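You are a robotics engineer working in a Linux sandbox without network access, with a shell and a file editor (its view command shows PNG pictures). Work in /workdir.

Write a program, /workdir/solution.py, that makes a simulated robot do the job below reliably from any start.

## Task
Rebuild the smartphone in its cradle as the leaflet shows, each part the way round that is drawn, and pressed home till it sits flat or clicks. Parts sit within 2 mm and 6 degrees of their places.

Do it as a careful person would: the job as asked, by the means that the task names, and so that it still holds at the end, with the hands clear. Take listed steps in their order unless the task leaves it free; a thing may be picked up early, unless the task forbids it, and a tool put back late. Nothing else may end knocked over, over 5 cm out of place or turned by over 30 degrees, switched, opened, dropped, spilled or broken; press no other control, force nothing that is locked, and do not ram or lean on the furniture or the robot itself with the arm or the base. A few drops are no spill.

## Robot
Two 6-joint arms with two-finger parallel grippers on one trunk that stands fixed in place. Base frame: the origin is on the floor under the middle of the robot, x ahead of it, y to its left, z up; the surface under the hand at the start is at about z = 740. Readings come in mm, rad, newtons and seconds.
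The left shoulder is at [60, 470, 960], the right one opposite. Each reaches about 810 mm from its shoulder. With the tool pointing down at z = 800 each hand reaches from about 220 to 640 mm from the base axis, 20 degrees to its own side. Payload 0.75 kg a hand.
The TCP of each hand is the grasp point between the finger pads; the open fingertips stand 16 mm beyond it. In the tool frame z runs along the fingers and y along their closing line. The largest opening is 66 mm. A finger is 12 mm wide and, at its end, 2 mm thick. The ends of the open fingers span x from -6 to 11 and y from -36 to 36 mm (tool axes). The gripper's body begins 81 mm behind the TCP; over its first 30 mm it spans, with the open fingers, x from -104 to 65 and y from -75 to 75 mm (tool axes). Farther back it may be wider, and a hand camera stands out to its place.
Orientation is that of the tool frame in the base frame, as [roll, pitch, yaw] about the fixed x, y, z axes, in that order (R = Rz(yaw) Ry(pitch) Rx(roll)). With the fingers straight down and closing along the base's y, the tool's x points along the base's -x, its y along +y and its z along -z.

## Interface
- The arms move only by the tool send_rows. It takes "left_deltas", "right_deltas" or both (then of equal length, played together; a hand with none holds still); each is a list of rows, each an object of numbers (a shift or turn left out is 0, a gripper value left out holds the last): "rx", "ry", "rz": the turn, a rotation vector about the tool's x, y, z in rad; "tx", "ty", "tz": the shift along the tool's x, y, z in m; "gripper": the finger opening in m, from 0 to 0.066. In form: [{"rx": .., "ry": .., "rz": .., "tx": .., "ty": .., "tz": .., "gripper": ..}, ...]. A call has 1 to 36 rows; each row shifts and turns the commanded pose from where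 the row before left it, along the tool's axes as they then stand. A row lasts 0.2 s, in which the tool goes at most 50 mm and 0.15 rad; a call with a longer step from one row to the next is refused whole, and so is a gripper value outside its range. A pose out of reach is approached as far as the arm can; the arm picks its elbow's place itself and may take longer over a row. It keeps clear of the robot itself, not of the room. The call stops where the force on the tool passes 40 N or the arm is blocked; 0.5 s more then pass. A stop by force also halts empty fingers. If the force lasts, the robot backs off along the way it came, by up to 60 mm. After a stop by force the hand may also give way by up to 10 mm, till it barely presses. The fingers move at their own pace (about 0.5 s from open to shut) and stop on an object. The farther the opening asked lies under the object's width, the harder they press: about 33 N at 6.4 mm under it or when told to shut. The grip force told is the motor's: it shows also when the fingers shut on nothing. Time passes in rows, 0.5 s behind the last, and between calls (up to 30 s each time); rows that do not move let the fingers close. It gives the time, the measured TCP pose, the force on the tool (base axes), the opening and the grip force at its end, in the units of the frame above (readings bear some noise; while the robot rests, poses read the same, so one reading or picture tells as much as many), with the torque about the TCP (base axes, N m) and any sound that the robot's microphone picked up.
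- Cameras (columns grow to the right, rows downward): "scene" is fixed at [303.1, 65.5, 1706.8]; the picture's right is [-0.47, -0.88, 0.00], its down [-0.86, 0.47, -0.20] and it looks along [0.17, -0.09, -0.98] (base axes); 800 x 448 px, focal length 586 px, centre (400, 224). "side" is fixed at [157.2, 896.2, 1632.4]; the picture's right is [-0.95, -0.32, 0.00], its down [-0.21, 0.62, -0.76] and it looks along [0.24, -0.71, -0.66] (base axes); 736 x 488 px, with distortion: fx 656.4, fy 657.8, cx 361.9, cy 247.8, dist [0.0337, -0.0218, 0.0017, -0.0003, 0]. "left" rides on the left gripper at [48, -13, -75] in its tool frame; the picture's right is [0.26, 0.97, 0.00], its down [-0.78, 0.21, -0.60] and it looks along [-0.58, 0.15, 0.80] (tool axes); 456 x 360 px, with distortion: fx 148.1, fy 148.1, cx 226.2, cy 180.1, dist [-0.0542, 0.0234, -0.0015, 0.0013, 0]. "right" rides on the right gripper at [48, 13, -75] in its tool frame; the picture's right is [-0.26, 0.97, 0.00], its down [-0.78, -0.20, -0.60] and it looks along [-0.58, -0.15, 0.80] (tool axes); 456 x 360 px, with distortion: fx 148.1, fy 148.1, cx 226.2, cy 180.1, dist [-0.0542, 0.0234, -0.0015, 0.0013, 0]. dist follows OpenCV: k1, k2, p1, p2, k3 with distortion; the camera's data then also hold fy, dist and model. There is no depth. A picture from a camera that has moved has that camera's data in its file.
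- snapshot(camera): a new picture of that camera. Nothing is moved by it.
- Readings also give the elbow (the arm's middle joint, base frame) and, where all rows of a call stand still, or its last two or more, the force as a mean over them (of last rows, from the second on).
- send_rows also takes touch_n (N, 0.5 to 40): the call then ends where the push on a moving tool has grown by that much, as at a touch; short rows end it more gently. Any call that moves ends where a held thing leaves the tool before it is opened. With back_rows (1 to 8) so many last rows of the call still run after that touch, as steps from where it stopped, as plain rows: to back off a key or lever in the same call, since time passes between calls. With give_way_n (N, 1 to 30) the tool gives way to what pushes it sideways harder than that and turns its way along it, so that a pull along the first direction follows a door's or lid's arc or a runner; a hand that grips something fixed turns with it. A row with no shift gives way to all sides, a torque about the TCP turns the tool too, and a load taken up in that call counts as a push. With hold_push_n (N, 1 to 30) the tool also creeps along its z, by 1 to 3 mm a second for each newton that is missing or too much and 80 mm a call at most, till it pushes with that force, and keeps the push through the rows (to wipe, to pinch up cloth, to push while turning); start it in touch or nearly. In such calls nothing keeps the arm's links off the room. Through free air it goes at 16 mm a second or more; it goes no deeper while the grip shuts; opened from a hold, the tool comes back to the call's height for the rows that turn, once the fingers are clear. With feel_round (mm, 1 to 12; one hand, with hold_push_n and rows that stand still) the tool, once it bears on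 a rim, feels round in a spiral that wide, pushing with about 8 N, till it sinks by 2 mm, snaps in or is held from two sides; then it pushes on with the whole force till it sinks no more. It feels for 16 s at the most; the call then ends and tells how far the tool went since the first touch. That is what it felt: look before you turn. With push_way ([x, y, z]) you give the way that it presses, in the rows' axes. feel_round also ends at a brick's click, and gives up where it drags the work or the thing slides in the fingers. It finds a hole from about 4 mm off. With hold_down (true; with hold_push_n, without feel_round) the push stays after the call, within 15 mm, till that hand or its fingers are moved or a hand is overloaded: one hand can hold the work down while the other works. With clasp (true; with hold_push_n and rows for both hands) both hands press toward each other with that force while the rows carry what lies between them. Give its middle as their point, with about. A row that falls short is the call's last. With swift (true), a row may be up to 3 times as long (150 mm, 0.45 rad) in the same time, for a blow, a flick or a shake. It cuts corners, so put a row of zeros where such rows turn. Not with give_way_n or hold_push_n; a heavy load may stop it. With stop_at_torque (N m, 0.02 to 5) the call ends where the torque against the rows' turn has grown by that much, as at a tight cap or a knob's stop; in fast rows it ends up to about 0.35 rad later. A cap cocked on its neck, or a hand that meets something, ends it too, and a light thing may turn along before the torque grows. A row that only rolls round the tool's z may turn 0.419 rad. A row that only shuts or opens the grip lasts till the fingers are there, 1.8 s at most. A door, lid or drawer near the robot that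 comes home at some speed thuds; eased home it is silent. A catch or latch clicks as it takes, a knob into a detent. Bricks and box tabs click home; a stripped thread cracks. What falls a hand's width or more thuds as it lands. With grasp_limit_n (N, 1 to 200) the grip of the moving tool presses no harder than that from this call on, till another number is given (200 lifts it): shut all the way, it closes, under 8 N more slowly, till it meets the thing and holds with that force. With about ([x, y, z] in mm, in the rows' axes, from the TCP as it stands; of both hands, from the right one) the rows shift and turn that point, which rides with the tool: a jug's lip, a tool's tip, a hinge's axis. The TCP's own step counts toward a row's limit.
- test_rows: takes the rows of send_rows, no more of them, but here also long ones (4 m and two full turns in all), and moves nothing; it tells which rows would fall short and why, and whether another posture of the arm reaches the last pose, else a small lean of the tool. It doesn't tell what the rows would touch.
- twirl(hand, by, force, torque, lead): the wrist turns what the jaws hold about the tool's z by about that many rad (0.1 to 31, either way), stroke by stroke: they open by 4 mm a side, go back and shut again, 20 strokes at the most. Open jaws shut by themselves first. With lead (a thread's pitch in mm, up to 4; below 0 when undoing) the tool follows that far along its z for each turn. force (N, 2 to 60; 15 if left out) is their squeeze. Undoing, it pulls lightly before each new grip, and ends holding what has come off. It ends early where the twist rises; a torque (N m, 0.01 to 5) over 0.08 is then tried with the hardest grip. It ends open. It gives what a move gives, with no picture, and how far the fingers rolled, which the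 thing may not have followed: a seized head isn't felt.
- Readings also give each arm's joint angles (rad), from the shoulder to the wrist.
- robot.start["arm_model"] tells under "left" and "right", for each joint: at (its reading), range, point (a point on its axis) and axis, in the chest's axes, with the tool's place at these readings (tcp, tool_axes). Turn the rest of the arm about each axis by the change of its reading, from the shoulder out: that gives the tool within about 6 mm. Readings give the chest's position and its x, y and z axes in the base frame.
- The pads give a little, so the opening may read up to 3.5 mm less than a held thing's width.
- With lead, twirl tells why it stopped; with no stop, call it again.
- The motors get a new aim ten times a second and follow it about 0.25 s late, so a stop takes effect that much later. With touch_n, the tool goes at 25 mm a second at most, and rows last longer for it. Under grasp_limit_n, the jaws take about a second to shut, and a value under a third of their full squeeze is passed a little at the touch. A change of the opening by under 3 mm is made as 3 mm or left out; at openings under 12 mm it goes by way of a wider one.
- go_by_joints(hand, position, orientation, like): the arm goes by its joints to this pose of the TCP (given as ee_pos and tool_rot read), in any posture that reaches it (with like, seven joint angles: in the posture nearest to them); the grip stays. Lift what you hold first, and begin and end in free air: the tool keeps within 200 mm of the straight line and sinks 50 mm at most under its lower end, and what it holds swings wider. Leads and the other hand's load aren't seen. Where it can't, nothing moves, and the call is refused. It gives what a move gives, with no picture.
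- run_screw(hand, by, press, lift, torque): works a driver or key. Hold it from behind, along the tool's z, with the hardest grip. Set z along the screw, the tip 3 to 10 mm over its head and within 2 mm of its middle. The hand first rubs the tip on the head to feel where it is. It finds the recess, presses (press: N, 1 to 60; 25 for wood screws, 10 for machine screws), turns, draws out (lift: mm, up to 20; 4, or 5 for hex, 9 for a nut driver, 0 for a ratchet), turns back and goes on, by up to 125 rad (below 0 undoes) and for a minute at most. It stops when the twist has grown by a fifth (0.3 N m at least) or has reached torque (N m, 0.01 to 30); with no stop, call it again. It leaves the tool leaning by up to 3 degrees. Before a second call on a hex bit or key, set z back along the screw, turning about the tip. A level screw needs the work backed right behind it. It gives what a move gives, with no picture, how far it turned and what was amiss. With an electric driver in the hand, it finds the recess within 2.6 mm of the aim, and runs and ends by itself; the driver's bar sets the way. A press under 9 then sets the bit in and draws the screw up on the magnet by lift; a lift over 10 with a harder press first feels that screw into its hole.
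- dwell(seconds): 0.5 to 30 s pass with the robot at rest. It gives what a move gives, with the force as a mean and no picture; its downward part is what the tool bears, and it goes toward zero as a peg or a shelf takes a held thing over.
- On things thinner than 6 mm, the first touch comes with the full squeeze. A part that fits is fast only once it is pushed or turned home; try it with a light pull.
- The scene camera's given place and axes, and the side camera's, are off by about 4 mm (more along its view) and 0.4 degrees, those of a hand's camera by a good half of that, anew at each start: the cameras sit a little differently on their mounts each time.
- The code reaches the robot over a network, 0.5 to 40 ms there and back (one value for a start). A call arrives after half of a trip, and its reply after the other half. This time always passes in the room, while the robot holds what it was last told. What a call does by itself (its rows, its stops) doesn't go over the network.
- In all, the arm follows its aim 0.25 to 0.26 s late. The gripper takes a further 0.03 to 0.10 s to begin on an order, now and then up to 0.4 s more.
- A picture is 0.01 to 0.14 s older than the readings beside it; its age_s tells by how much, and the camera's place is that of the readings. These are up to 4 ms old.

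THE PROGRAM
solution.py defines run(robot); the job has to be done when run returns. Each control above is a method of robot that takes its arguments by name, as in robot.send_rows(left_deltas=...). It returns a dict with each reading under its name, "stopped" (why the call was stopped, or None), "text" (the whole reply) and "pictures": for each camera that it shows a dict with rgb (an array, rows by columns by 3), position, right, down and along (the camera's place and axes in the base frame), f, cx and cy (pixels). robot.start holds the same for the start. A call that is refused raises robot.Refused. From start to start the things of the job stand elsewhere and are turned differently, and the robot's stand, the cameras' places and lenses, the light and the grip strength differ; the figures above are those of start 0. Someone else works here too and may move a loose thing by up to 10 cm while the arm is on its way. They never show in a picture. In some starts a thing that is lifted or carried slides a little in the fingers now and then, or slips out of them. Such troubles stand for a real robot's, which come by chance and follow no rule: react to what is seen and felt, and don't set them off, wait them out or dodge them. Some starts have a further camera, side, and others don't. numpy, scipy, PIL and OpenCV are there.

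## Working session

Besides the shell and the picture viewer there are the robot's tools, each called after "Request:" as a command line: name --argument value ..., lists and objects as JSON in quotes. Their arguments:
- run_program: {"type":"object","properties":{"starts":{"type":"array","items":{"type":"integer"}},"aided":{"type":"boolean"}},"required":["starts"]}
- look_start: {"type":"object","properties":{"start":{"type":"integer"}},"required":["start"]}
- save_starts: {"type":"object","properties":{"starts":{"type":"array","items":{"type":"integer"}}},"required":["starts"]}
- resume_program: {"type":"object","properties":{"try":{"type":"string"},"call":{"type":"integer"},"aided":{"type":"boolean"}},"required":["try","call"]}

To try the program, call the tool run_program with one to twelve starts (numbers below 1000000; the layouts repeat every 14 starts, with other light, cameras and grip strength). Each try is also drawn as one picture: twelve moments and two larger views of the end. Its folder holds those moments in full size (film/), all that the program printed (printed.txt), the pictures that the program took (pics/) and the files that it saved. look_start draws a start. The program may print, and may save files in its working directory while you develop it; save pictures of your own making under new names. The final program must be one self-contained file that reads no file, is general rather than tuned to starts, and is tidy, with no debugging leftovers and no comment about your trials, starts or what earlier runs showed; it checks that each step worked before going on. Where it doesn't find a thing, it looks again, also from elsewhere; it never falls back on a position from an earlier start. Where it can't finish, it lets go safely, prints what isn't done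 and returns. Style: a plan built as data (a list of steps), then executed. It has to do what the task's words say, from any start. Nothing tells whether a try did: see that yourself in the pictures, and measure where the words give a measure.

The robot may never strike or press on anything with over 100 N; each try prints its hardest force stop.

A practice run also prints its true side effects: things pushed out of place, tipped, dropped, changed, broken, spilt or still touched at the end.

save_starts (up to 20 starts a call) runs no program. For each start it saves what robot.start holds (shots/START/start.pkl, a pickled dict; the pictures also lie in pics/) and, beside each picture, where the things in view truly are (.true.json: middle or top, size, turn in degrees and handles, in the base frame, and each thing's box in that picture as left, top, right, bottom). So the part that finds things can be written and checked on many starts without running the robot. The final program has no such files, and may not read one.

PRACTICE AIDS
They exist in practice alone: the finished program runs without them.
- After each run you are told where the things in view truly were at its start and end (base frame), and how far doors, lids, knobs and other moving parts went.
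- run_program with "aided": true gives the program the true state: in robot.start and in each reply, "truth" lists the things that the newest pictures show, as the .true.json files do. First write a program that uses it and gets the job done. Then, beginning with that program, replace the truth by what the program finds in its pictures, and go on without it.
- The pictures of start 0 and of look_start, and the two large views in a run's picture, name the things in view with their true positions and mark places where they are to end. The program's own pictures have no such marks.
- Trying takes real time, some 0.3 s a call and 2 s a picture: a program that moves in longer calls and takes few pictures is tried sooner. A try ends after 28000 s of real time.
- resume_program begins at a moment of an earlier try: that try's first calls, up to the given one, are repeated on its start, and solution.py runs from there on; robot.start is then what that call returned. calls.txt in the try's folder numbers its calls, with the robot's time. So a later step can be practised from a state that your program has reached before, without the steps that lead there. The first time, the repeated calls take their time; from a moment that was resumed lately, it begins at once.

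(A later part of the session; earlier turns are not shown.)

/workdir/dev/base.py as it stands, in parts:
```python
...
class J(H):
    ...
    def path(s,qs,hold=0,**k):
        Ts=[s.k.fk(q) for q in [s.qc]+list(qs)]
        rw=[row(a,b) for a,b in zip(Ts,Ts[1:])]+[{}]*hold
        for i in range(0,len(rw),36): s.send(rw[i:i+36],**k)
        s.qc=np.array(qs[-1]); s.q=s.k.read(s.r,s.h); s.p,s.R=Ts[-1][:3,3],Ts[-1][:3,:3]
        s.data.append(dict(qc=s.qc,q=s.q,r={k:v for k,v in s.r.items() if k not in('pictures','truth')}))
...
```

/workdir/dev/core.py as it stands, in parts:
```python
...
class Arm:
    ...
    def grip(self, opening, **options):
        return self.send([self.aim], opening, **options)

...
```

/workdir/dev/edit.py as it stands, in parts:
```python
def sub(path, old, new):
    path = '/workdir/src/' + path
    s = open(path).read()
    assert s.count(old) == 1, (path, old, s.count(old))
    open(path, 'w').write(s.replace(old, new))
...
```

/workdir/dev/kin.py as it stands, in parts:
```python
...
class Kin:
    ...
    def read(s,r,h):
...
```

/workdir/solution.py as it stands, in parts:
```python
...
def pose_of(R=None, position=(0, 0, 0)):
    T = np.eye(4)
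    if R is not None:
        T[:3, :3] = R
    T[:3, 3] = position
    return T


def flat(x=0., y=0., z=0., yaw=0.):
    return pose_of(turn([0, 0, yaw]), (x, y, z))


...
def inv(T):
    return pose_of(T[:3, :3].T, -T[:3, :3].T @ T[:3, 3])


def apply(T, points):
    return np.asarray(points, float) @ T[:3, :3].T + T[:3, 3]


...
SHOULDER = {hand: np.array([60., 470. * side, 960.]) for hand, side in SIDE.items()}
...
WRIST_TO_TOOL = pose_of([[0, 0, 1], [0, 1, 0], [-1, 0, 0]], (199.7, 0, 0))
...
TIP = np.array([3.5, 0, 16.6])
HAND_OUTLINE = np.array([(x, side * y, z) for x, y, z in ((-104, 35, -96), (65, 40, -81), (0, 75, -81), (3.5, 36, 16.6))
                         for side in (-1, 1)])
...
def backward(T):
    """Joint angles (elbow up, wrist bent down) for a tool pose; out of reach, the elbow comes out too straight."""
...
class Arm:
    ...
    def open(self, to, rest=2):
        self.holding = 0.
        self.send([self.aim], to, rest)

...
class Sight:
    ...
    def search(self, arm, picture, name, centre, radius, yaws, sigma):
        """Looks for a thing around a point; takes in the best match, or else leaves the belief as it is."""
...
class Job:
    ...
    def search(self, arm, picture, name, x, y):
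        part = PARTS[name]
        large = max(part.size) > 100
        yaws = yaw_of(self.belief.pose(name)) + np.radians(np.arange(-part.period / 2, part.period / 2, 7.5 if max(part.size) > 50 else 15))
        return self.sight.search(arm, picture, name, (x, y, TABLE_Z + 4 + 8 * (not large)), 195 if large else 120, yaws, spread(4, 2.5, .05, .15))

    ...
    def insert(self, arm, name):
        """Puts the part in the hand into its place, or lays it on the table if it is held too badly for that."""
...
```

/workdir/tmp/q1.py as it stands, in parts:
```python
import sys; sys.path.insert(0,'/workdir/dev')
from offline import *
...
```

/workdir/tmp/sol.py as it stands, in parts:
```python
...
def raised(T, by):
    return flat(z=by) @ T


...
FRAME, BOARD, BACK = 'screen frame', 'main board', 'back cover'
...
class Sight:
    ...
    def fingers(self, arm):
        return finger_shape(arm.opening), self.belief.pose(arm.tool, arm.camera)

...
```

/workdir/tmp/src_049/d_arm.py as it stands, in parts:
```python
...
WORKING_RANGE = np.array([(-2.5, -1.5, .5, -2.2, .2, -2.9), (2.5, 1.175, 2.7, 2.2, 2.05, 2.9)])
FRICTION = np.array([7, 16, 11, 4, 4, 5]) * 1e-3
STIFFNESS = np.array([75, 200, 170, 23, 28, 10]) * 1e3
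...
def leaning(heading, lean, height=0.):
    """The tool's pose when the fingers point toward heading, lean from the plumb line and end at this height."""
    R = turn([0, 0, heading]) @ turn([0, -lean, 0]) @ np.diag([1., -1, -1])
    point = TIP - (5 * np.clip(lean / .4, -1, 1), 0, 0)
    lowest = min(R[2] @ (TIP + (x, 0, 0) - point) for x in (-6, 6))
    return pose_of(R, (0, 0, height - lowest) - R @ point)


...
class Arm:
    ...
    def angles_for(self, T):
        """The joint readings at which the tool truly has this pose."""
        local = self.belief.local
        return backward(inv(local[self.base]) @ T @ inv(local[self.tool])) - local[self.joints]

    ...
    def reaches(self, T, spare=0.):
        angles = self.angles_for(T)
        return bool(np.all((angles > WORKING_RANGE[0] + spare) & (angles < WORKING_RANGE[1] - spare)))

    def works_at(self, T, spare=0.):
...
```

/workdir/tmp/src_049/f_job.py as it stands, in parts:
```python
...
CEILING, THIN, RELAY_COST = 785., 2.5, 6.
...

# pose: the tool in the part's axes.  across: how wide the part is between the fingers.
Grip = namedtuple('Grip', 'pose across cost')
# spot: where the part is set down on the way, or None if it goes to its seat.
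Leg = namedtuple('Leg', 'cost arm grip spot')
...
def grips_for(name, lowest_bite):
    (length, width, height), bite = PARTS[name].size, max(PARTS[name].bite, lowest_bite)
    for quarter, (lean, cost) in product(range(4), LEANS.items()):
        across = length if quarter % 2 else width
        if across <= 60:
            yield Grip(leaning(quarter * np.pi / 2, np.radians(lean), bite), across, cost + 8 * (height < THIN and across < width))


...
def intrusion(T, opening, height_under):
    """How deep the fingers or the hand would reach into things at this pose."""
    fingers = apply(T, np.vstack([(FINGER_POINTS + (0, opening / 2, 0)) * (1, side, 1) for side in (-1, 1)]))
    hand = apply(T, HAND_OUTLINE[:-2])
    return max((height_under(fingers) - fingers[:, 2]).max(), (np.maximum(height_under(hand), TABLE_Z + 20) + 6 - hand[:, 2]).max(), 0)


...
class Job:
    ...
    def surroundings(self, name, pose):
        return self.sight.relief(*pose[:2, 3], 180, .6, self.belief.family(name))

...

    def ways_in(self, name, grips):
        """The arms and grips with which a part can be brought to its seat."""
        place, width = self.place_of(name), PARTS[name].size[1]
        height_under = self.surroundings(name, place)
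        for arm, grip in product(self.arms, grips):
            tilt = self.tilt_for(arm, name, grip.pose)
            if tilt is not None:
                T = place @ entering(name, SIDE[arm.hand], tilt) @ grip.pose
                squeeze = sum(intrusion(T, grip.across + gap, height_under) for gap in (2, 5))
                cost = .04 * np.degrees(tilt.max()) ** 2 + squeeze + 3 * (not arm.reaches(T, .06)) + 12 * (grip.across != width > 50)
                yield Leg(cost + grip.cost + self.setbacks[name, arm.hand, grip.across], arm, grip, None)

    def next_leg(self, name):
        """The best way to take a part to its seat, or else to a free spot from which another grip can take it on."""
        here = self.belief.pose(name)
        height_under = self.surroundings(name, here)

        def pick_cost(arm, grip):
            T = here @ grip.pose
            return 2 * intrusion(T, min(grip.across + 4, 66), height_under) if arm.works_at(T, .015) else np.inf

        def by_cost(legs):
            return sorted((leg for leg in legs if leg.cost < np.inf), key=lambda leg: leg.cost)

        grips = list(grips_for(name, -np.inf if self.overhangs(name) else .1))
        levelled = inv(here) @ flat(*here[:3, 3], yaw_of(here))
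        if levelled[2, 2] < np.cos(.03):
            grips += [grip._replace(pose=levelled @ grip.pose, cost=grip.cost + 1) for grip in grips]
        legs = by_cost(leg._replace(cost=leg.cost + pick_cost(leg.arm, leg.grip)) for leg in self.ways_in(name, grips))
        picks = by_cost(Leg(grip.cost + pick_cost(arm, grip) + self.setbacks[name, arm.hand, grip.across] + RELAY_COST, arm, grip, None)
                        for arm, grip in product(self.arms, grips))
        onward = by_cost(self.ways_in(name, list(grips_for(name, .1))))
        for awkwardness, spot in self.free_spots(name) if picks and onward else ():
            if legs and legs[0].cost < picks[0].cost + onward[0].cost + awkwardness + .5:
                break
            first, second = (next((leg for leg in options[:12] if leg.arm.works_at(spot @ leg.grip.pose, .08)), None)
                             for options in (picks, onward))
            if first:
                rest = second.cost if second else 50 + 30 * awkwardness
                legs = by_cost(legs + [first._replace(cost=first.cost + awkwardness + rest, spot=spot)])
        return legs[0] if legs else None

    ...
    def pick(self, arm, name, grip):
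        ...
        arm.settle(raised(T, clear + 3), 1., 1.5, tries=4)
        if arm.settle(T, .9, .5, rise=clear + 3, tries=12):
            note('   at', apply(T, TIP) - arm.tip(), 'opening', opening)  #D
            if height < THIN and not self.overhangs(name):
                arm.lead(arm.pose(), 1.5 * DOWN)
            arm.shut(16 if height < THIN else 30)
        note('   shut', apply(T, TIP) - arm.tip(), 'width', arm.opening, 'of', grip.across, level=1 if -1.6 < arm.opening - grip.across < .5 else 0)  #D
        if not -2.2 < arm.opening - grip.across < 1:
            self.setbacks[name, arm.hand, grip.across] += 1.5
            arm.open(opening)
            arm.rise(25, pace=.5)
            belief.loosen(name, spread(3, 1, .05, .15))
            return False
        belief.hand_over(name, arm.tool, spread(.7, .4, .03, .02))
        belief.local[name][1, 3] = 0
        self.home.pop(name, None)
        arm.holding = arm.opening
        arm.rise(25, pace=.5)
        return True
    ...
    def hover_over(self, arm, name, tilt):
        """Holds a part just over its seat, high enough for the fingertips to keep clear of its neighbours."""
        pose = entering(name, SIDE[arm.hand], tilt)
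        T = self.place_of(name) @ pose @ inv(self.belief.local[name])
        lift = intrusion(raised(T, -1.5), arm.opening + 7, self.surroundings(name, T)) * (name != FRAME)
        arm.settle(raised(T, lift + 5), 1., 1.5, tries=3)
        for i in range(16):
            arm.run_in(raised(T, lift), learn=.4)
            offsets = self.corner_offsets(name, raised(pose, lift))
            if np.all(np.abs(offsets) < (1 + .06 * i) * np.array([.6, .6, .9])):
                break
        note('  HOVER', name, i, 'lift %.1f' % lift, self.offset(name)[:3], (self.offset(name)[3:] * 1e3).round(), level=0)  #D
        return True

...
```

Request:
run_program --starts '[38]' --aided true

```text
start 38: the program ran to its end; ended at 0 s after 50 calls; force stops 0; side effects: none; picture: runs/055_start38/film.png
truly, at the start (base frame, mm): screen frame middle [549.0, 208.0, 756.0], turned -69.0 degrees; earpiece middle [535.0, -189.0, 755.0], turned -98.0 degrees; loudspeaker middle [499.0, -58.0, 756.0], turned -98.0 degrees; vibration unit middle [481.0, -181.0, 756.0], turned -98.0 degrees; main board middle [421.0, 159.0, 755.0], turned -69.0 degrees; flat battery pack middle [390.0, 244.0, 756.0], turned -69.0 degrees; main camera middle [553.0, -66.0, 756.0], turned -98.0 degrees; wide camera middle [544.0, -127.0, 756.0], turned -98.0 degrees; charging socket block middle [490.0, -120.0, 756.0], turned -98.0 degrees; chip shield middle [440.0, -77.0, 754.0], turned -98.0 degrees; card reader middle [430.0, -146.0, 754.0], turned -98.0 degrees; board cover middle [386.0, -59.0, 754.0], turned -98.0 degrees; speaker cover middle [373.0, -148.0, 754.0], turned -98.0 degrees; back cover middle [519.0, 349.0, 750.0], turned -104.0 degrees; module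 mat middle [460.0, -115.0, 746.0], turned -98.0 degrees; wide parts mat middle [485.0, 232.0, 746.0], turned -69.0 degrees
truly, at the end (base frame, mm): screen frame middle [549.0, 208.0, 756.0], turned -69.0 degrees; earpiece middle [535.0, -189.0, 755.0], turned -98.0 degrees; loudspeaker middle [499.0, -58.0, 756.0], turned -98.0 degrees; vibration unit middle [481.0, -181.0, 756.0], turned -98.0 degrees; main board middle [421.0, 159.0, 755.0], turned -69.0 degrees; flat battery pack middle [390.0, 244.0, 756.0], turned -69.0 degrees; main camera middle [553.0, -66.0, 756.0], turned -98.0 degrees; wide camera middle [544.0, -127.0, 756.0], turned -98.0 degrees; charging socket block middle [490.0, -120.0, 756.0], turned -98.0 degrees; chip shield middle [440.0, -77.0, 754.0], turned -98.0 degrees; card reader middle [430.0, -146.0, 754.0], turned -98.0 degrees; board cover middle [386.0, -59.0, 754.0], turned -98.0 degrees; speaker cover middle [373.0, -148.0, 754.0], turned -98.0 degrees; back cover middle [519.0, 349.0, 750.0], turned -104.0 degrees; module mat middle [460.0, -115.0, 746.0], turned -98.0 degrees; wide parts mat middle [485.0, 232.0, 746.0], turned -69.0 degrees
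('left', -60, 0, 36) left hand would fall short: row 12, 13, 14, 15, 16, 17, 18, 19 (row 12: the arm would meet the robot's body; short by 5.0 mm and 0.0 rad; no clear posture reaches the last pose from here)
('left', -60, 0, 28) left hand would fall short: row 13, 14, 15, 16, 17, 18, 19 (row 13: the arm would meet the robot's body; short by 7.0 mm and 0.0 rad; no clear posture reaches the last pose from here; it does with the tool turned by [0.0, 0.262, 0.0] rad about the base axes)
('left', -60, 0, 20) left hand would fall short: row 13, 14, 15, 16, 17 (row 13: the arm would meet the robot's body; short by 6.0 mm and 0.0 rad; no clear posture reaches the last pose from here; it does with the tool turned by [-0.175, 0.192, -0.07] rad about the base axes)
END calls 50 pictures 0 cpu 0
```

```bash
cd /workdir; cat > tmp/b1.py <<'EOF'
import pickle,re,numpy as np,sys
sys.path.insert(0,'/workdir')
src=open('/workdir/solution.py').read().split('# ---- development harness')[0]
exec(src)
out=pickle.load(open('runs/055_start38/body.pkl','rb'))
for hand,y,h,l,poses,text in out:
    m=re.search(r"row (\d+): the arm would meet the robot's body; short by ([\d.]+)",text)
    if not m:
        T=poses[-1]; print(y,h,l,'free till',apply(T,TIP)[:2].round(), 'wrist', (T@inv(WRIST_TO_TOOL))[:3,3].round(), text[:60]); continue
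    T=poses[int(m[1])-3] if int(m[1])>2 else poses[0]
    T=flat(x=float(m[2]))@T
    print(y,h,l,'row',m[1],'tip',apply(T,TIP)[:2].round(),'wrist',(T@inv(WRIST_TO_TOOL))[:3,3].round(),'heel',apply(T,(-104,0,-96)).round(), 'minx %.0f'%apply(T,HAND_OUTLINE)[:,0].min(), 'q', backward(pose_of(None,-SHOULDER[hand])@T).round(2))
EOF
python3 tmp/b1.py
```

```text
-60 0 36 row 12 tip [357. -60.] wrist [227. -60. 918.] heel [204. -60. 773.] minx 204 q [-1.27  1.05  1.    0.72  1.01  1.5 ]
-60 0 28 row 13 tip [351. -60.] wrist [247. -60. 934.] heel [204. -60. 794.] minx 204 q [-1.23  1.04  0.96  0.54  1.04  1.65]
-60 0 20 row 13 tip [334. -60.] wrist [257. -60. 946.] heel [195. -60. 813.] minx 195 q [-1.22  1.04  0.93  0.37  1.08  1.77]
-60 0 10 free till [286. -60.] wrist [245. -60. 955.] left hand would fall short: row 1 (row 1: the arm is stretch
-60 0 44 free till [288. -60.] wrist [135. -60. 899.] left hand would fall short: row 1, 12, 13, 14, 15, 16, 17, 1
-60 -90 28 free till [284. -64.] wrist [284.  40. 934.] every row is in reach
-60 -45 28 free till [287. -63.] wrist [213.  11. 934.] left hand would fall short: row 1, 2, 3, 4, 5, 6, 7, 8, 9, 1
-60 -90 10 free till [284. -62.] wrist [284. -21. 955.] left hand would fall short: row 1 (row 1: the arm is stretch
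0 0 36 row 12 tip [357.   0.] wrist [227.   0. 918.] heel [204.   0. 773.] minx 204 q [-1.23  0.87  1.39  0.84  0.84  1.35]
0 0 28 row 13 tip [350.   0.] wrist [246.   0. 934.] heel [203.   0. 794.] minx 203 q [-1.19  0.85  1.36  0.62  0.84  1.54]
0 0 20 row 15 tip [335.   0.] wrist [258.   0. 946.] heel [196.   0. 813.] minx 196 q [-1.17  0.84  1.34  0.42  0.87  1.71]
0 0 10 free till [286.   0.] wrist [245.   0. 955.] every row is in reach
0 0 44 row 12 tip [361.   0.] wrist [208.   0. 899.] heel [205.   0. 752.] minx 205 q [-1.27  0.89  1.42  1.04  0.88  1.16]
0 -90 28 free till [284.  -4.] wrist [284. 100. 934.] every row is in reach
0 -45 28 free till [287.  -3.] wrist [213.  71. 934.] left hand would fall short: row 1, 2, 3, 4, 5, 6, 7, 8, 9, 1
0 45 28 row 11 tip [316.   3.] wrist [242. -71. 934.] heel [ 212. -101.  794.] minx 187 q [-1.25  1.08  0.87  0.44  1.43  0.99]
0 90 20 free till [284.   4.] wrist [284. -73. 946.] every row is in reach
0 -90 10 free till [284.  -2.] wrist [284.  39. 955.] every row is in reach
0 180 10 free till [282.   0.] wrist [323.  -0. 955.] left hand would fall short: row 1 (row 1: joint 2 at its end
80 0 36 row 12 tip [357.  80.] wrist [227.  80. 918.] heel [204.  80. 773.] minx 204 q [-1.17  0.69  1.78  1.03  0.68  1.14]
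80 0 28 row 13 tip [350.  80.] wrist [246.  80. 934.] heel [203.  80. 794.] minx 203 q [-1.13  0.67  1.75  0.77  0.65  1.41]
80 0 20 row 15 tip [336.  80.] wrist [259.  80. 946.] heel [197.  80. 813.] minx 197 q [-1.1   0.65  1.72  0.51  0.67  1.65]
80 0 10 free till [286.  80.] wrist [245.  80. 955.] every row is in reach
80 0 44 row 12 tip [360.  80.] wrist [207.  80. 899.] heel [204.  80. 752.] minx 204 q [-1.21  0.73  1.8   1.25  0.75  0.91]
80 -90 28 free till [284.  76.] wrist [284. 180. 934.] every row is in reach
80 -45 28 free till [287.  77.] wrist [213. 151. 934.] left hand would fall short: row 1, 2, 3, 4, 5, 6, 7, 8, 9, 1
80 45 28 row 17 tip [316.  83.] wrist [242.   9. 934.] heel [212. -21. 794.] minx 187 q [-1.19  0.82  1.42  0.49  1.16  0.9 ]
80 90 20 free till [284.  84.] wrist [284.   7. 946.] every row is in reach
80 -90 10 free till [284.  78.] wrist [284. 119. 955.] every row is in reach
80 180 10 free till [282.  80.] wrist [323.  80. 955.] every row is in reach
160 0 36 row 12 tip [357. 160.] wrist [227. 160. 918.] heel [204. 160. 773.] minx 204 q [-1.08  0.56  2.09  1.31  0.57  0.89]
160 0 28 row 13 tip [350. 160.] wrist [246. 160. 934.] heel [203. 160. 794.] minx 203 q [-1.03  0.53  2.06  0.99  0.5   1.23]
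160 0 20 row 15 tip [338. 160.] wrist [261. 160. 946.] heel [199. 160. 813.] minx 199 q [-1.    0.51  2.03  0.64  0.5   1.59]
160 0 10 free till [286. 160.] wrist [245. 160. 955.] every row is in reach
160 0 44 row 12 tip [360. 160.] wrist [207. 160. 899.] heel [204. 160. 752.] minx 204 q [-1.13  0.61  2.11  1.53  0.68  0.63]
160 -90 28 free till [284. 156.] wrist [284. 260. 934.] every row is in reach
160 45 28 row 17 tip [316. 163.] wrist [242.  89. 934.] heel [212.  59. 794.] minx 187 q [-1.12  0.65  1.79  0.57  0.96  0.84]
160 90 20 free till [284. 164.] wrist [284.  87. 946.] every row is in reach
160 -90 10 free till [284. 158.] wrist [284. 199. 955.] every row is in reach
160 180 10 free till [282. 160.] wrist [323. 160. 955.] every row is in reach
240 0 36 row 12 tip [357. 240.] wrist [227. 240. 918.] heel [204. 240. 773.] minx 204 q [-0.94  0.46  2.35  1.7   0.5   0.58]
240 0 28 row 13 tip [350. 240.] wrist [246. 240. 934.] heel [203. 240. 794.] minx 203 q [-0.89  0.42  2.31  1.36  0.38  0.97]
240 0 20 row 15 tip [339. 240.] wrist [262. 240. 946.] heel [200. 240. 813.] minx 200 q [-0.85  0.4   2.28  0.86  0.35  1.5 ]
240 0 10 free till [286. 240.] wrist [245. 240. 955.] every row is in reach
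240 0 44 row 12 tip [359. 240.] wrist [206. 240. 899.] heel [203. 240. 752.] minx 203 q [-1.01  0.52  2.38  1.88  0.66  0.33]
240 -90 28 free till [284. 236.] wrist [284. 340. 934.] every row is in reach
240 45 28 row 17 tip [315. 243.] wrist [241. 169. 934.] heel [211. 139. 794.] minx 186 q [-1.03  0.51  2.1   0.7   0.79  0.77]
240 90 20 free till [284. 244.] wrist [284. 167. 946.] every row is in reach
240 -90 10 free till [284. 238.] wrist [284. 279. 955.] every row is in reach
240 180 10 free till [282. 240.] wrist [323. 240. 955.] every row is in reach
```

```bash
cd /workdir; grep -h HOVER runs/04[89]_*/trace.txt | sed 's/\[.*//' | awk '{n=$2" "$3; l=$NF; k=$(NF-2); a[n]=a[n]" "l"/"k} END{for(n in a) print n, a[n]}'; cat tmp/sum.py
```

```text
charging socket  0.0/4 0.0/4 0.0/0 0.0/5 0.7/0 0.0/0 0.0/3 0.4/0 0.0/1 0.0/2 0.0/1 0.0/6 0.0/4 0.0/6 0.9/6
screen frame  0.0/2 0.0/3 0.0/0 0.0/0 0.0/1 0.0/0 0.0/2 0.0/1 0.0/1 0.0/4 0.0/2 0.0/1 0.0/1 0.0/2 0.0/3
board cover  0.0/0 0.0/1 0.0/3 0.0/0 0.0/0 0.0/0 0.0/0 0.0/7 0.0/0 0.0/4 0.0/1 0.0/0 0.0/3 0.0/1 0.0/0
wide camera  0.0/1 0.0/0 0.0/0 0.0/5 0.0/3 0.0/2 0.0/1 0.0/1 0.0/1 0.0/5 0.0/0 0.0/2 0.0/0 0.0/0 1.4/6
back cover  0.0/2 0.0/4 0.0/10 0.0/13 0.0/6 0.0/4 0.0/15 0.0/6 0.0/0 0.0/1 0.0/2 0.0/0 0.0/3 0.0/0 0.0/0 0.0/7 0.0/13
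chip shield  0.0/3 0.0/3 0.0/3 0.0/6 0.0/10 0.0/1 0.0/1 0.0/2 0.0/1 0.0/0 0.0/2 0.4/1 0.0/3 0.0/0 0.0/2 0.1/7 0.0/5 0.0/0
speaker cover  0.0/1 0.0/5 0.0/4 0.0/5 0.0/3 0.0/2 0.0/2 0.0/0 0.0/0 0.0/0 0.0/0 0.0/5 0.0/2 0.0/6 0.0/0
card reader  0.0/5 0.0/2 0.0/3 0.0/4 0.0/5 0.0/0 0.0/2 0.0/1 0.0/1 0.0/2 0.0/2 0.0/3 0.0/0 0.0/5 0.0/2
main camera  0.0/0 0.0/2 0.0/6 0.0/2 0.0/2 0.0/0 0.0/4 0.0/2 0.7/0 0.6/3 0.3/1 0.0/3 0.2/5 0.0/2 0.0/5
import sys,re
# compact story of a run: one line per part
for run in sys.argv[1:]:
    print('==',run); line=''
    for l in open(f'/workdir/runs/{run}/trace.txt'):
        w=l.split()
        if l.startswith('LEG'):
            m=re.match(r'LEG (.*) (left|right) cost (\S+) heading (\S+) lean (\S+) (to|tilt) \[(.*)\]',l)
            if not line: line=m[1][:9]+':'
            line+=f" {m[2][0]}{m[4]}/{m[5]}"+('>' if m[6]=='to' else 't%d'%max(map(float,m[7].split())))
        elif 'INSPECT' in l:
            m=re.search(r'INSPECT (.*) (\d) \[(.*)\] misfit \[(.*)\]',l); a,b=map(float,m[4].split())
            if not line: line='  ?'
            line+=(f" {m[1][:3]}" if line.startswith('  ?') else '')+f" ({a:.1f},{b:.1f})"+('' if m[2]=='3' else 's'+m[2])
        elif 'DRAWN' in l:
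            a=max(map(float,re.search(r'worst \[(.*)\]',l)[1].split()),key=abs); line+=f" D{a:.1f}"+('' if ' True ' in l else '?')
        elif 'NUDGE' in l: line+=' N'
        elif 'BACKMOVED' in l: line+=' BACKMOVED'
        elif 'HOVER' in l:
            m=re.search(r'(\d+) lift (\S+)',l); line+=f" H{m[1]}/{m[2]}"
        elif 'PRESSED' in l: line+=f" P{w[-2]}{'+' if w[-1]=='True' else '-'}"
        elif l.startswith('CK') and ' placed ' in l and 'truth' in l:
            m=re.search(r'yaw (\S+) tilt (\d+)',l)
            if abs(float(m[1])+90)>4 or int(m[2])>0: line+=f"[y{float(m[1])+90:.0f} t{m[2]}]"
        elif l.startswith('CK') and ' done ' in l:
            if line and not (line.startswith('  ?') and all(float(a)<1.1 and float(b)<1 for a,b in re.findall(r'\((\S+),([^)]+)\)',line))): print(line,'@'+w[1])
            line=''
        elif l.startswith('CK') and ' dropped ' in l: line+=' DROP@'+w[1]
        elif l.startswith('FOUND') and line: line+=' found'
        elif l.startswith('SHIFTED'): line+=' SHIFT'
        elif l.startswith('NEWS') and 'snap' not in l and 'so far' not in l[:40]: line+=' <'+re.sub(r"NEWS \S+ \[.|(left|right) hand|in row \d+",'',l)[:34].strip()+'>'
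        elif l.startswith('   shut'):
            d=float(w[-3])-float(w[-1])
            if not -2.2<d<1: line+=f' MISS{d:.0f}'
        elif l.startswith(('FINISHED','END')): line+=' '+l.strip()
    print(line)
```

```bash
cd /workdir; cat > tmp/ed.py <<'EOF'
import sys; sys.path.insert(0,'/workdir/dev')
from edit import *
sub('d_arm.py', '''        angles = self.angles_for(T)
        return bool(np.all((angles > WORKING_RANGE[0] + spare) & (angles < WORKING_RANGE[1] - spare)))
''', '''        angles, (x, _, z) = self.angles_for(T), apply(T, HAND_OUTLINE).T
        in_range = (angles > WORKING_RANGE[0] + spare) & (angles < WORKING_RANGE[1] - spare)
        return bool(in_range.all() and np.all((x > STAND_FRONT) | (z > STAND_TOP)))
''')
sub('d_arm.py', '''FRICTION = ''', '''STAND_FRONT, STAND_TOP = 212., 828.
FRICTION = ''')
sub('f_job.py', '''        lift = intrusion(raised(T, -1.5), arm.opening + 7, self.surroundings(name, T)) * (name != FRAME)
''', '''        height_under = self.surroundings(name, T)
        lift = max(intrusion(raised(T, -2.7), arm.opening + gap, height_under) for gap in (4, 8, 13)) * (name != FRAME)
''')
sub('f_job.py', '''# pose: the tool in the part's axes.  across: how wide the part is between the fingers.
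Grip = namedtuple('Grip', 'pose across cost')''', '''# pose: the tool in the part's axes.  across: how wide the part is between the fingers.  kind: heading and lean.
Grip = namedtuple('Grip', 'pose across kind cost')''')
sub('f_job.py', '''            yield Grip(leaning(quarter * np.pi / 2, np.radians(lean), bite), across, cost + 8 * (height < THIN and across < width))''',
'''            pose = leaning(quarter * np.pi / 2, np.radians(lean), bite)
            yield Grip(pose, across, (quarter, lean), cost + 8 * (height < THIN and across < width))''')
sub('f_job.py', '''    def ways_in(self, name, grips):''', '''    def grip_cost(self, arm, name, grip):
        """A grip costs the more, the more often it or one across the same sides has been tried in vain."""
        return grip.cost + self.setbacks[name, arm.hand, grip.across] + self.setbacks[name, arm.hand, grip.kind]

    def ways_in(self, name, grips):''')
sub('f_job.py', '''yield Leg(cost + grip.cost + self.setbacks[name, arm.hand, grip.across], arm, grip, None)''', '''yield Leg(cost + self.grip_cost(arm, name, grip), arm, grip, None)''')
sub('f_job.py', '''        picks = by_cost(Leg(grip.cost + pick_cost(arm, grip) + self.setbacks[name, arm.hand, grip.across] + RELAY_COST, arm, grip, None)''',
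 '''        picks = by_cost(Leg(self.grip_cost(arm, name, grip) + pick_cost(arm, grip) + RELAY_COST, arm, grip, None)''')
sub('f_job.py', '''            self.setbacks[name, arm.hand, grip.across] += 1.5
''', '''            self.setbacks[name, arm.hand, grip.across] += 1.5
            self.setbacks[name, arm.hand, grip.kind] += 1.5
''')
EOF
python3 tmp/ed.py; python3 build.py debug v=-1; cat dev/offline.py | head -40; cat tmp/q1.py
```

```text
import sys,os,subprocess
subprocess.run('python3 /workdir/build.py debug out=/workdir/tmp/sol.py v=0',shell=True,check=True)
sys.path.insert(0,'/workdir/tmp')
import sol; from sol import *
class FakeArm:
    def __init__(s,l): s.hand=l['cam']; s.tool=s.hand+' tool'; s.camera=s.hand+' camera'; s.opening=l['opening']; s.blur=l['blur']
def scene(l,drop=(),cam=spread(.5,.5,.003,.003)):
    b=Belief(); arm=FakeArm(l)
    b.put(arm.camera,None,l['world'],cam); b.put(arm.tool,arm.camera,l['poses'][arm.tool],spread(.01,.01,1e-4,1e-4))
    for n,T in l['poses'].items():
        if n in SHAPES and n not in drop:
            p=l['parents'][n]; p=p if p in SHAPES or p==arm.tool else None
            b.put(n,p,inv(l['poses'][p])@T if p else l['world']@T,spread(.3,.2,.003,.003))
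    return Sight(None,b),arm,Picture(l['pic'],arm.blur)
import sys; sys.path.insert(0,'/workdir/dev')
from offline import *
class R: 
    start=None; Refused=Exception
ck=[int(l.split()[1]) for l in open('runs/049_start45/trace.txt') if l.startswith('CK') and 'held chip' in l][1]
job=restore(R,f'runs/049_start45/ck_{ck}.pkl'); name='chip shield'; arm=job.arms[0]
T=job.place_of(name)@entering(name,1,np.zeros(2))@inv(job.belief.local[name])
hu=job.surroundings(name,T); B=job.belief.pose(BOARD)
print(job.belief.parent['card reader'],untwist(job.belief.local['card reader']),arm.opening)
for o in (0,3.5,7,11.5):
    F=apply(raised(T,-1.5),np.vstack([(FINGER_POINTS[:6]+(0,(arm.opening+o)/2,0))*(1,s,1) for s in (-1,1)]))
    print(o,intrusion(raised(T,-1.5),arm.opening+o,hu)); print(np.c_[apply(inv(B),F),hu(F)-B[2,3]][6:].round(1).tolist())
```

Request:
run_program --starts '[38,45,29,47,48,49,50,51]' --aided true

```text
start 38: the program ran to its end; ended at 1154 s after 715 calls; force stops 0; side effects: none; picture: runs/056_start38/film.png
truly, at the start (base frame, mm): screen frame middle [549.0, 208.0, 756.0], turned -69.0 degrees; earpiece middle [535.0, -189.0, 755.0], turned -98.0 degrees; loudspeaker middle [499.0, -58.0, 756.0], turned -98.0 degrees; vibration unit middle [481.0, -181.0, 756.0], turned -98.0 degrees; main board middle [421.0, 159.0, 755.0], turned -69.0 degrees; flat battery pack middle [390.0, 244.0, 756.0], turned -69.0 degrees; main camera middle [553.0, -66.0, 756.0], turned -98.0 degrees; wide camera middle [544.0, -127.0, 756.0], turned -98.0 degrees; charging socket block middle [490.0, -120.0, 756.0], turned -98.0 degrees; chip shield middle [440.0, -77.0, 754.0], turned -98.0 degrees; card reader middle [430.0, -146.0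, 754.0], turned -98.0 degrees; board cover middle [386.0, -59.0, 754.0], turned -98.0 degrees; speaker cover middle [373.0, -148.0, 754.0], turned -98.0 degrees; back cover middle [519.0, 349.0, 750.0], turned -104.0 degrees; module mat middle [460.0, -115.0, 746.0], turned -98.0 degrees; wide parts mat middle [485.0, 232.0, 746.0], turned -69.0 degrees
truly, at the end (base frame, mm): screen frame middle [540.0, 45.0, 761.0], turned -90.0 degrees; earpiece middle [596.0, 28.0, 764.0], turned -90.0 degrees; loudspeaker middle [488.0, 61.0, 765.0], turned -90.0 degrees; vibration unit middle [489.0, 24.0, 765.0], turned -91.0 degrees; main board middle [572.0, 45.0, 764.0], turned -90.0 degrees; flat battery pack middle [529.0, 45.0, 765.0], turned -90.0 degrees; main camera middle [594.0, 65.0, 766.0], turned -90.0 degrees; wide camera middle [595.0, 48.0, 765.0], turned -90.0 degrees; charging socket block middle [489.0, 40.0, 765.0], turned -89.0 degrees; chip shield middle [572.0, 57.0, 766.0], turned -93.0 degrees; card reader middle [572.0, 31.0, 766.0], turned -90.0 degrees; board cover middle [572.0, 45.0, 768.0], turned -90.0 degrees; speaker cover middle [489.0, 45.0, 768.0], turned -90.0 degrees; back cover middle [540.0, 45.0, 766.0], turned -90.0 degrees; wide plug middle [355.0, -458.0, 744.0], turned -90.0 degrees; wide parts mat middle [485.0, 231.0, 746.0], turned -69.0 degrees
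FINISHED
END calls 715 pictures 174 cpu 85

start 45: the program ran to its end; ended at 1057 s after 646 calls; force stops 0; side effects: none; picture: runs/056_start45/film.png
truly, at the start (base frame, mm): screen frame middle [570.0, 210.0, 756.0], turned -80.0 degrees; earpiece middle [604.0, -277.0, 755.0], turned -97.0 degrees; loudspeaker middle [564.0, -147.0, 756.0], turned -97.0 degrees; vibration unit middle [549.0, -270.0, 756.0], turned -97.0 degrees; main board middle [435.0, 186.0, 755.0], turned -80.0 degrees; flat battery pack middle [419.0, 274.0, 756.0], turned -80.0 degrees; main camera middle [619.0, -154.0, 756.0], turned -97.0 degrees; wide camera middle [611.0, -216.0, 756.0], turned -97.0 degrees; charging socket block middle [557.0, -209.0, 756.0], turned -97.0 degrees; chip shield middle [506.0, -167.0, 754.0], turned -97.0 degrees; card reader middle [498.0, -237.0, 754.0], turned -97.0 degrees; board cover middle [451.0, -151.0, 754.0], turned -97.0 degrees; speaker cover middle [440.0, -240.0, 754.0], turned -97.0 degrees; back cover middle [595.0, 354.0, 748.0], turned 80.0 degrees; wide parts mat middle [510.0, 245.0, 746.0], turned -80.0 degrees; module mat middle [527.0, -205.0, 746.0], turned -97.0 degrees
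truly, at the end (base frame, mm): screen frame middle [540.0, 45.0, 761.0], turned -90.0 degrees; earpiece middle [596.0, 28.0, 764.0], turned -90.0 degrees; loudspeaker middle [488.0, 61.0, 765.0], turned -90.0 degrees; vibration unit middle [488.0, 24.0, 765.0], turned -90.0 degrees; main board middle [571.0, 45.0, 764.0], turned -90.0 degrees; flat battery pack middle [419.0, 274.0, 756.0], turned -80.0 degrees; main camera middle [594.0, 65.0, 766.0], turned -89.0 degrees; wide camera middle [595.0, 48.0, 765.0], turned -88.0 degrees; charging socket block middle [488.0, 40.0, 765.0], turned -90.0 degrees; chip shield middle [528.0, -168.0, 755.0], turned 172.0 degrees; card reader middle [571.0, 31.0, 766.0], turned -88.0 degrees; board cover middle [452.0, -149.0, 754.0], turned -97.0 degrees; speaker cover middle [441.0, -238.0, 754.0], turned -97.0 degrees; back cover middle [595.0, 354.0, 748.0], turned 80.0 degrees; module mat middle [527.0, -204.0, 746.0], turned -97.0 degrees; wide parts mat middle [510.0, 245.0, 746.0], turned -80.0 degrees
Traceback (most recent call last):
  File "solution.py", line 1652, in run
    try: experiment(job)
         ~~~~~~~~~~^^^^^
  File "solution.py", line 1641, in experiment
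    action(job, *names)
    ~~~~~~^^^^^^^^^^^^^
  File "solution.py", line 1523, in fit
    elif self.carry(name, leg):
         ~~~~~~~~~~^^^^^^^^^^^
  File "solution.py", line 1419, in carry
    if not self.pick(leg.arm, name, leg.grip):
           ~~~~~~~~~^^^^^^^^^^^^^^^^^^^^^^^^^
  File "solution.py", line 1268, in pick
    self.find(name)
    ~~~~~~~~~^^^^^^
  File "solution.py", line 1101, in find
    raise Unfinished(f'the {name} was not found')
<run_path>.Unfinished: the chip shield was not found

END calls 646 pictures 149 cpu 77

start 29: the program ran to its end; ended at 1339 s after 811 calls; force stops 0; side effects: none; picture: runs/056_start29/film.png
truly, at the start (base frame, mm): screen frame middle [525.0, 181.0, 756.0], turned -90.0 degrees; earpiece middle [600.0, -229.0, 755.0], turned -86.0 degrees; loudspeaker middle [536.0, -109.0, 756.0], turned -86.0 degrees; vibration unit middle [545.0, -233.0, 756.0], turned -86.0 degrees; main board middle [388.0, 181.0, 755.0], turned -90.0 degrees; flat battery pack middle [388.0, 271.0, 756.0], turned -90.0 degrees; main camera middle [591.0, -105.0, 756.0], turned -86.0 degrees; wide camera middle [595.0, -167.0, 756.0], turned -86.0 degrees; charging socket block middle [540.0, -171.0, 756.0], turned -86.0 degrees; chip shield middle [483.0, -140.0, 754.0], turned -86.0 degrees; card reader middle [488.0, -210.0, 754.0], turned -86.0 degrees; board cover middle [425.0, -134.0, 754.0], turned -86.0 degrees; speaker cover middle [432.0, -224.0, 754.0], turned -86.0 degrees; back cover middle [562.0, 311.0, 750.0], turned 135.0 degrees; wide parts mat middle [473.0, 226.0, 746.0], turned -90.0 degrees; module mat middle [510.0, -173.0, 746.0], turned -86.0 degrees
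truly, at the end (base frame, mm): screen frame middle [540.0, 45.0, 761.0], turned -90.0 degrees; earpiece middle [596.0, 27.0, 764.0], turned -90.0 degrees; loudspeaker middle [489.0, 60.0, 765.0], turned -90.0 degrees; vibration unit middle [488.0, 23.0, 765.0], turned -90.0 degrees; main board middle [572.0, 45.0, 764.0], turned -90.0 degrees; flat battery pack middle [529.0, 45.0, 765.0], turned -90.0 degrees; main camera middle [594.0, 64.0, 766.0], turned -89.0 degrees; wide camera middle [595.0, 48.0, 765.0], turned -90.0 degrees; charging socket block middle [489.0, 39.0, 765.0], turned -89.0 degrees; chip shield middle [572.0, 56.0, 766.0], turned -92.0 degrees; card reader middle [572.0, 31.0, 766.0], turned -90.0 degrees; board cover middle [572.0, 45.0, 768.0], turned -90.0 degrees; speaker cover middle [489.0, 45.0, 768.0], turned -94.0 degrees; back cover middle [540.0, 45.0, 766.0], turned -90.0 degrees; wide plug middle [354.0, -458.0, 744.0], turned -90.0 degrees; wide parts mat middle [473.0, 226.0, 746.0], turned -90.0 degrees
FINISHED
END calls 811 pictures 190 cpu 88

start 47: the program ran to its end; ended at 1361 s after 861 calls; force stops 0; side effects: none; picture: runs/056_start47/film.png
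truly, at the start (base frame, mm): screen frame middle [545.0, 153.0, 756.0], turned -80.0 degrees; earpiece middle [625.0, -315.0, 755.0], turned -86.0 degrees; loudspeaker middle [562.0, -195.0, 756.0], turned -86.0 degrees; vibration unit middle [570.0, -318.0, 756.0], turned -86.0 degrees; main board middle [410.0, 129.0, 755.0], turned -80.0 degrees; flat battery pack middle [394.0, 217.0, 756.0], turned -80.0 degrees; main camera middle [616.0, -191.0, 756.0], turned -86.0 degrees; wide camera middle [621.0, -253.0, 756.0], turned -86.0 degrees; charging socket block middle [566.0, -257.0, 756.0], turned -86.0 degrees; chip shield middle [509.0, -226.0, 754.0], turned -86.0 degrees; card reader middle [514.0, -295.0, 754.0], turned -86.0 degrees; board cover middle [451.0, -220.0, 754.0], turned -86.0 degrees; speaker cover middle [457.0, -309.0, 754.0], turned -86.0 degrees; back cover middle [559.0, 280.0, 750.0], turned 121.0 degrees; wide parts mat middle [485.0, 188.0, 746.0], turned -80.0 degrees; module mat middle [536.0, -259.0, 746.0], turned -86.0 degrees
truly, at the end (base frame, mm): screen frame middle [540.0, -55.0, 761.0], turned -90.0 degrees; earpiece middle [596.0, -72.0, 764.0], turned -90.0 degrees; loudspeaker middle [488.0, -39.0, 765.0], turned -90.0 degrees; vibration unit middle [489.0, -76.0, 765.0], turned -90.0 degrees; main board middle [572.0, -54.0, 764.0], turned -90.0 degrees; flat battery pack middle [529.0, -55.0, 765.0], turned -90.0 degrees; main camera middle [594.0, -35.0, 766.0], turned -91.0 degrees; wide camera middle [595.0, -52.0, 765.0], turned -92.0 degrees; charging socket block middle [489.0, -60.0, 765.0], turned -90.0 degrees; chip shield middle [572.0, -43.0, 766.0], turned -91.0 degrees; card reader middle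 [572.0, -68.0, 766.0], turned -93.0 degrees; board cover middle [572.0, -55.0, 768.0], turned -91.0 degrees; speaker cover middle [489.0, -55.0, 768.0], turned -90.0 degrees; back cover middle [540.0, -55.0, 766.0], turned -90.0 degrees; power button middle [385.0, 470.0, 754.0], turned -90.0 degrees; top cap middle [444.0, 505.0, 751.0], turned -90.0 degrees
FINISHED
END calls 861 pictures 191 cpu 99

start 48: the program ran to its end; ended at 1360 s after 833 calls; force stops 0; side effects: none; picture: runs/056_start48/film.png
truly, at the start (base frame, mm): screen frame middle [540.0, 188.0, 756.0], turned -101.0 degrees; earpiece middle [575.0, -265.0, 755.0], turned -100.0 degrees; loudspeaker middle [542.0, -134.0, 756.0], turned -100.0 degrees; vibration unit middle [521.0, -256.0, 756.0], turned -100.0 degrees; main board middle [405.0, 215.0, 755.0], turned -101.0 degrees; flat battery pack middle [423.0, 303.0, 756.0], turned -101.0 degrees; main camera middle [596.0, -143.0, 756.0], turned -100.0 degrees; wide camera middle [585.0, -204.0, 756.0], turned -100.0 degrees; charging socket block middle [531.0, -195.0, 756.0], turned -100.0 degrees; chip shield middle [483.0, -151.0, 754.0], turned -100.0 degrees; card reader middle [471.0, -220.0, 754.0], turned -100.0 degrees; board cover middle [428.0, -131.0, 754.0], turned -100.0 degrees; speaker cover middle [413.0, -220.0, 754.0], turned -100.0 degrees; back cover middle [523.0, 305.0, 750.0], turned -15.0 degrees; module mat middle [501.0, -190.0, 746.0], turned -100.0 degrees; wide plug middle [354.0, -458.0, 744.0], turned -90.0 degrees
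truly, at the end (base frame, mm): screen frame middle [540.0, 45.0, 761.0], turned -90.0 degrees; earpiece middle [596.0, 27.0, 764.0], turned -90.0 degrees; loudspeaker middle [488.0, 60.0, 765.0], turned -90.0 degrees; vibration unit middle [488.0, 24.0, 765.0], turned -90.0 degrees; main board middle [572.0, 45.0, 764.0], turned -90.0 degrees; flat battery pack middle [528.0, 45.0, 765.0], turned -90.0 degrees; main camera middle [594.0, 64.0, 766.0], turned -91.0 degrees; wide camera middle [595.0, 48.0, 765.0], turned -90.0 degrees; charging socket block middle [488.0, 39.0, 765.0], turned -88.0 degrees; chip shield middle [572.0, 56.0, 766.0], turned -91.0 degrees; card reader middle [572.0, 31.0, 766.0], turned -91.0 degrees; board cover middle [572.0, 45.0, 768.0], turned -91.0 degrees; speaker cover middle [488.0, 45.0, 768.0], turned -90.0 degrees; back cover middle [540.0, 45.0, 766.0], turned -90.0 degrees; wide plug middle [354.0, -458.0, 744.0], turned -90.0 degrees; wide parts mat middle [498.0, 242.0, 746.0], turned -101.0 degrees
FINISHED
END calls 833 pictures 188 cpu 87

start 49: the program ran to its end; ended at 1272 s after 805 calls; force stops 0; side effects: none; picture: runs/056_start49/film.png
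truly, at the start (base frame, mm): screen frame middle [565.0, 200.0, 756.0], turned -94.0 degrees; earpiece middle [579.0, -274.0, 755.0], turned -95.0 degrees; loudspeaker middle [535.0, -146.0, 756.0], turned -95.0 degrees; vibration unit middle [524.0, -270.0, 756.0], turned -95.0 degrees; main board middle [429.0, 211.0, 755.0], turned -94.0 degrees; flat battery pack middle [436.0, 300.0, 756.0], turned -94.0 degrees; main camera middle [590.0, -151.0, 756.0], turned -95.0 degrees; wide camera middle [584.0, -213.0, 756.0], turned -95.0 degrees; charging socket block middle [529.0, -208.0, 756.0], turned -95.0 degrees; chip shield middle [478.0, -168.0, 754.0], turned -95.0 degrees; card reader middle [472.0, -238.0, 754.0], turned -95.0 degrees; board cover middle [422.0, -153.0, 754.0], turned -95.0 degrees; speaker cover middle [414.0, -243.0, 754.0], turned -95.0 degrees; back cover middle [496.0, 121.0, 750.0], turned -102.0 degrees; module mat middle [500.0, -205.0, 746.0], turned -95.0 degrees; wide plug middle [354.0, -458.0, 744.0], turned -90.0 degrees
truly, at the end (base frame, mm): screen frame middle [540.0, 45.0, 761.0], turned -90.0 degrees; earpiece middle [596.0, 27.0, 764.0], turned -90.0 degrees; loudspeaker middle [489.0, 60.0, 765.0], turned -90.0 degrees; vibration unit middle [489.0, 24.0, 765.0], turned -90.0 degrees; main board middle [572.0, 45.0, 764.0], turned -90.0 degrees; flat battery pack middle [529.0, 45.0, 765.0], turned -90.0 degrees; main camera middle [594.0, 64.0, 766.0], turned -89.0 degrees; wide camera middle [595.0, 48.0, 765.0], turned -90.0 degrees; charging socket block middle [489.0, 39.0, 765.0], turned -90.0 degrees; chip shield middle [572.0, 56.0, 766.0], turned -92.0 degrees; card reader middle [572.0, 31.0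, 766.0], turned -91.0 degrees; board cover middle [572.0, 45.0, 768.0], turned -90.0 degrees; speaker cover middle [489.0, 45.0, 768.0], turned -94.0 degrees; back cover middle [540.0, 45.0, 766.0], turned -90.0 degrees; wide plug middle [354.0, -458.0, 744.0], turned -90.0 degrees; wide parts mat middle [517.0, 249.0, 746.0], turned -94.0 degrees
FINISHED
END calls 805 pictures 188 cpu 85

start 50: the program ran to its end; ended at 1226 s after 782 calls; force stops 0; side effects: none; picture: runs/056_start50/film.png
truly, at the start (base frame, mm): screen frame middle [553.0, 155.0, 756.0], turned -75.0 degrees; earpiece middle [607.0, -311.0, 755.0], turned -93.0 degrees; loudspeaker middle [559.0, -184.0, 756.0], turned -93.0 degrees; vibration unit middle [553.0, -308.0, 756.0], turned -93.0 degrees; main board middle [421.0, 120.0, 755.0], turned -75.0 degrees; flat battery pack middle [398.0, 207.0, 756.0], turned -75.0 degrees; main camera middle [614.0, -187.0, 756.0], turned -93.0 degrees; wide camera middle [611.0, -249.0, 756.0], turned -93.0 degrees; charging socket block middle [556.0, -246.0, 756.0], turned -93.0 degrees; chip shield middle [503.0, -208.0, 754.0], turned -93.0 degrees; card reader middle [499.0, -278.0, 754.0], turned -93.0 degrees; board cover middle [446.0, -195.0, 754.0], turned -93.0 degrees; speaker cover middle [442.0, -285.0, 754.0], turned -93.0 degrees; back cover middle [510.0, 272.0, 750.0], turned 53.0 degrees; module mat middle [526.0, -244.0, 746.0], turned -93.0 degrees; wide parts mat middle [491.0, 185.0, 746.0], turned -75.0 degrees
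truly, at the end (base frame, mm): screen frame middle [540.0, -55.0, 761.0], turned -90.0 degrees; earpiece middle [596.0, -72.0, 764.0], turned -90.0 degrees; loudspeaker middle [489.0, -39.0, 765.0], turned -90.0 degrees; vibration unit middle [489.0, -76.0, 765.0], turned -90.0 degrees; main board middle [572.0, -55.0, 764.0], turned -90.0 degrees; flat battery pack middle [529.0, -55.0, 765.0], turned -90.0 degrees; main camera middle [594.0, -35.0, 766.0], turned -90.0 degrees; wide camera middle [595.0, -52.0, 765.0], turned -90.0 degrees; charging socket block middle [489.0, -61.0, 765.0], turned -92.0 degrees; chip shield middle [572.0, -43.0, 766.0], turned -91.0 degrees; card reader middle [572.0, -69.0, 766.0], turned -92.0 degrees; board cover middle [572.0, -55.0, 768.0], turned -91.0 degrees; speaker cover middle [489.0, -55.0, 768.0], turned -91.0 degrees; back cover middle [540.0, -55.0, 766.0], turned -90.0 degrees; top cap middle [444.0, 505.0, 751.0], turned -90.0 degrees; dust stopper middle [385.0, 540.0, 754.0], turned -90.0 degrees
FINISHED
END calls 782 pictures 194 cpu 93

start 51: the program ran to its end; ended at 1115 s after 711 calls; force stops 0; side effects: none; picture: runs/056_start51/film.png
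truly, at the start (base frame, mm): screen frame middle [531.0, 227.0, 756.0], turned -88.0 degrees; earpiece middle [579.0, -154.0, 755.0], turned -87.0 degrees; loudspeaker middle [518.0, -33.0, 756.0], turned -87.0 degrees; vibration unit middle [524.0, -157.0, 756.0], turned -87.0 degrees; main board middle [394.0, 222.0, 755.0], turned -88.0 degrees; flat battery pack middle [391.0, 312.0, 756.0], turned -88.0 degrees; main camera middle [573.0, -30.0, 756.0], turned -87.0 degrees; wide camera middle [576.0, -92.0, 756.0], turned -87.0 degrees; charging socket block middle [521.0, -95.0, 756.0], turned -87.0 degrees; chip shield middle [464.0, -63.0, 754.0], turned -87.0 degrees; card reader middle [468.0, -133.0, 754.0], turned -87.0 degrees; board cover middle [407.0, -56.0, 754.0], turned -87.0 degrees; speaker cover middle [412.0, -146.0, 754.0], turned -87.0 degrees; back cover middle [514.0, 391.0, 749.0], turned -15.0 degrees; wide parts mat middle [477.0, 270.0, 746.0], turned -88.0 degrees; module mat middle [491.0, -96.0, 746.0], turned -87.0 degrees
truly, at the end (base frame, mm): screen frame middle [540.0, 95.0, 761.0], turned -90.0 degrees; earpiece middle [596.0, 77.0, 764.0], turned -89.0 degrees; loudspeaker middle [489.0, 110.0, 765.0], turned -89.0 degrees; vibration unit middle [489.0, 73.0, 765.0], turned -90.0 degrees; main board middle [572.0, 94.0, 764.0], turned -90.0 degrees; flat battery pack middle [529.0, 95.0, 765.0], turned -90.0 degrees; main camera middle [594.0, 114.0, 766.0], turned -91.0 degrees; wide camera middle [595.0, 98.0, 765.0], turned -92.0 degrees; charging socket block middle [489.0, 89.0, 765.0], turned -91.0 degrees; chip shield middle [572.0, 106.0, 766.0], turned -91.0 degrees; card reader middle [572.0, 80.0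, 766.0], turned -90.0 degrees; board cover middle [572.0, 95.0, 768.0], turned -90.0 degrees; speaker cover middle [489.0, 95.0, 768.0], turned -90.0 degrees; back cover middle [540.0, 95.0, 766.0], turned -90.0 degrees; wide plug middle [354.0, -408.0, 744.0], turned -90.0 degrees; wide parts mat middle [477.0, 270.0, 746.0], turned -88.0 degrees
FINISHED
END calls 711 pictures 186 cpu 86
```

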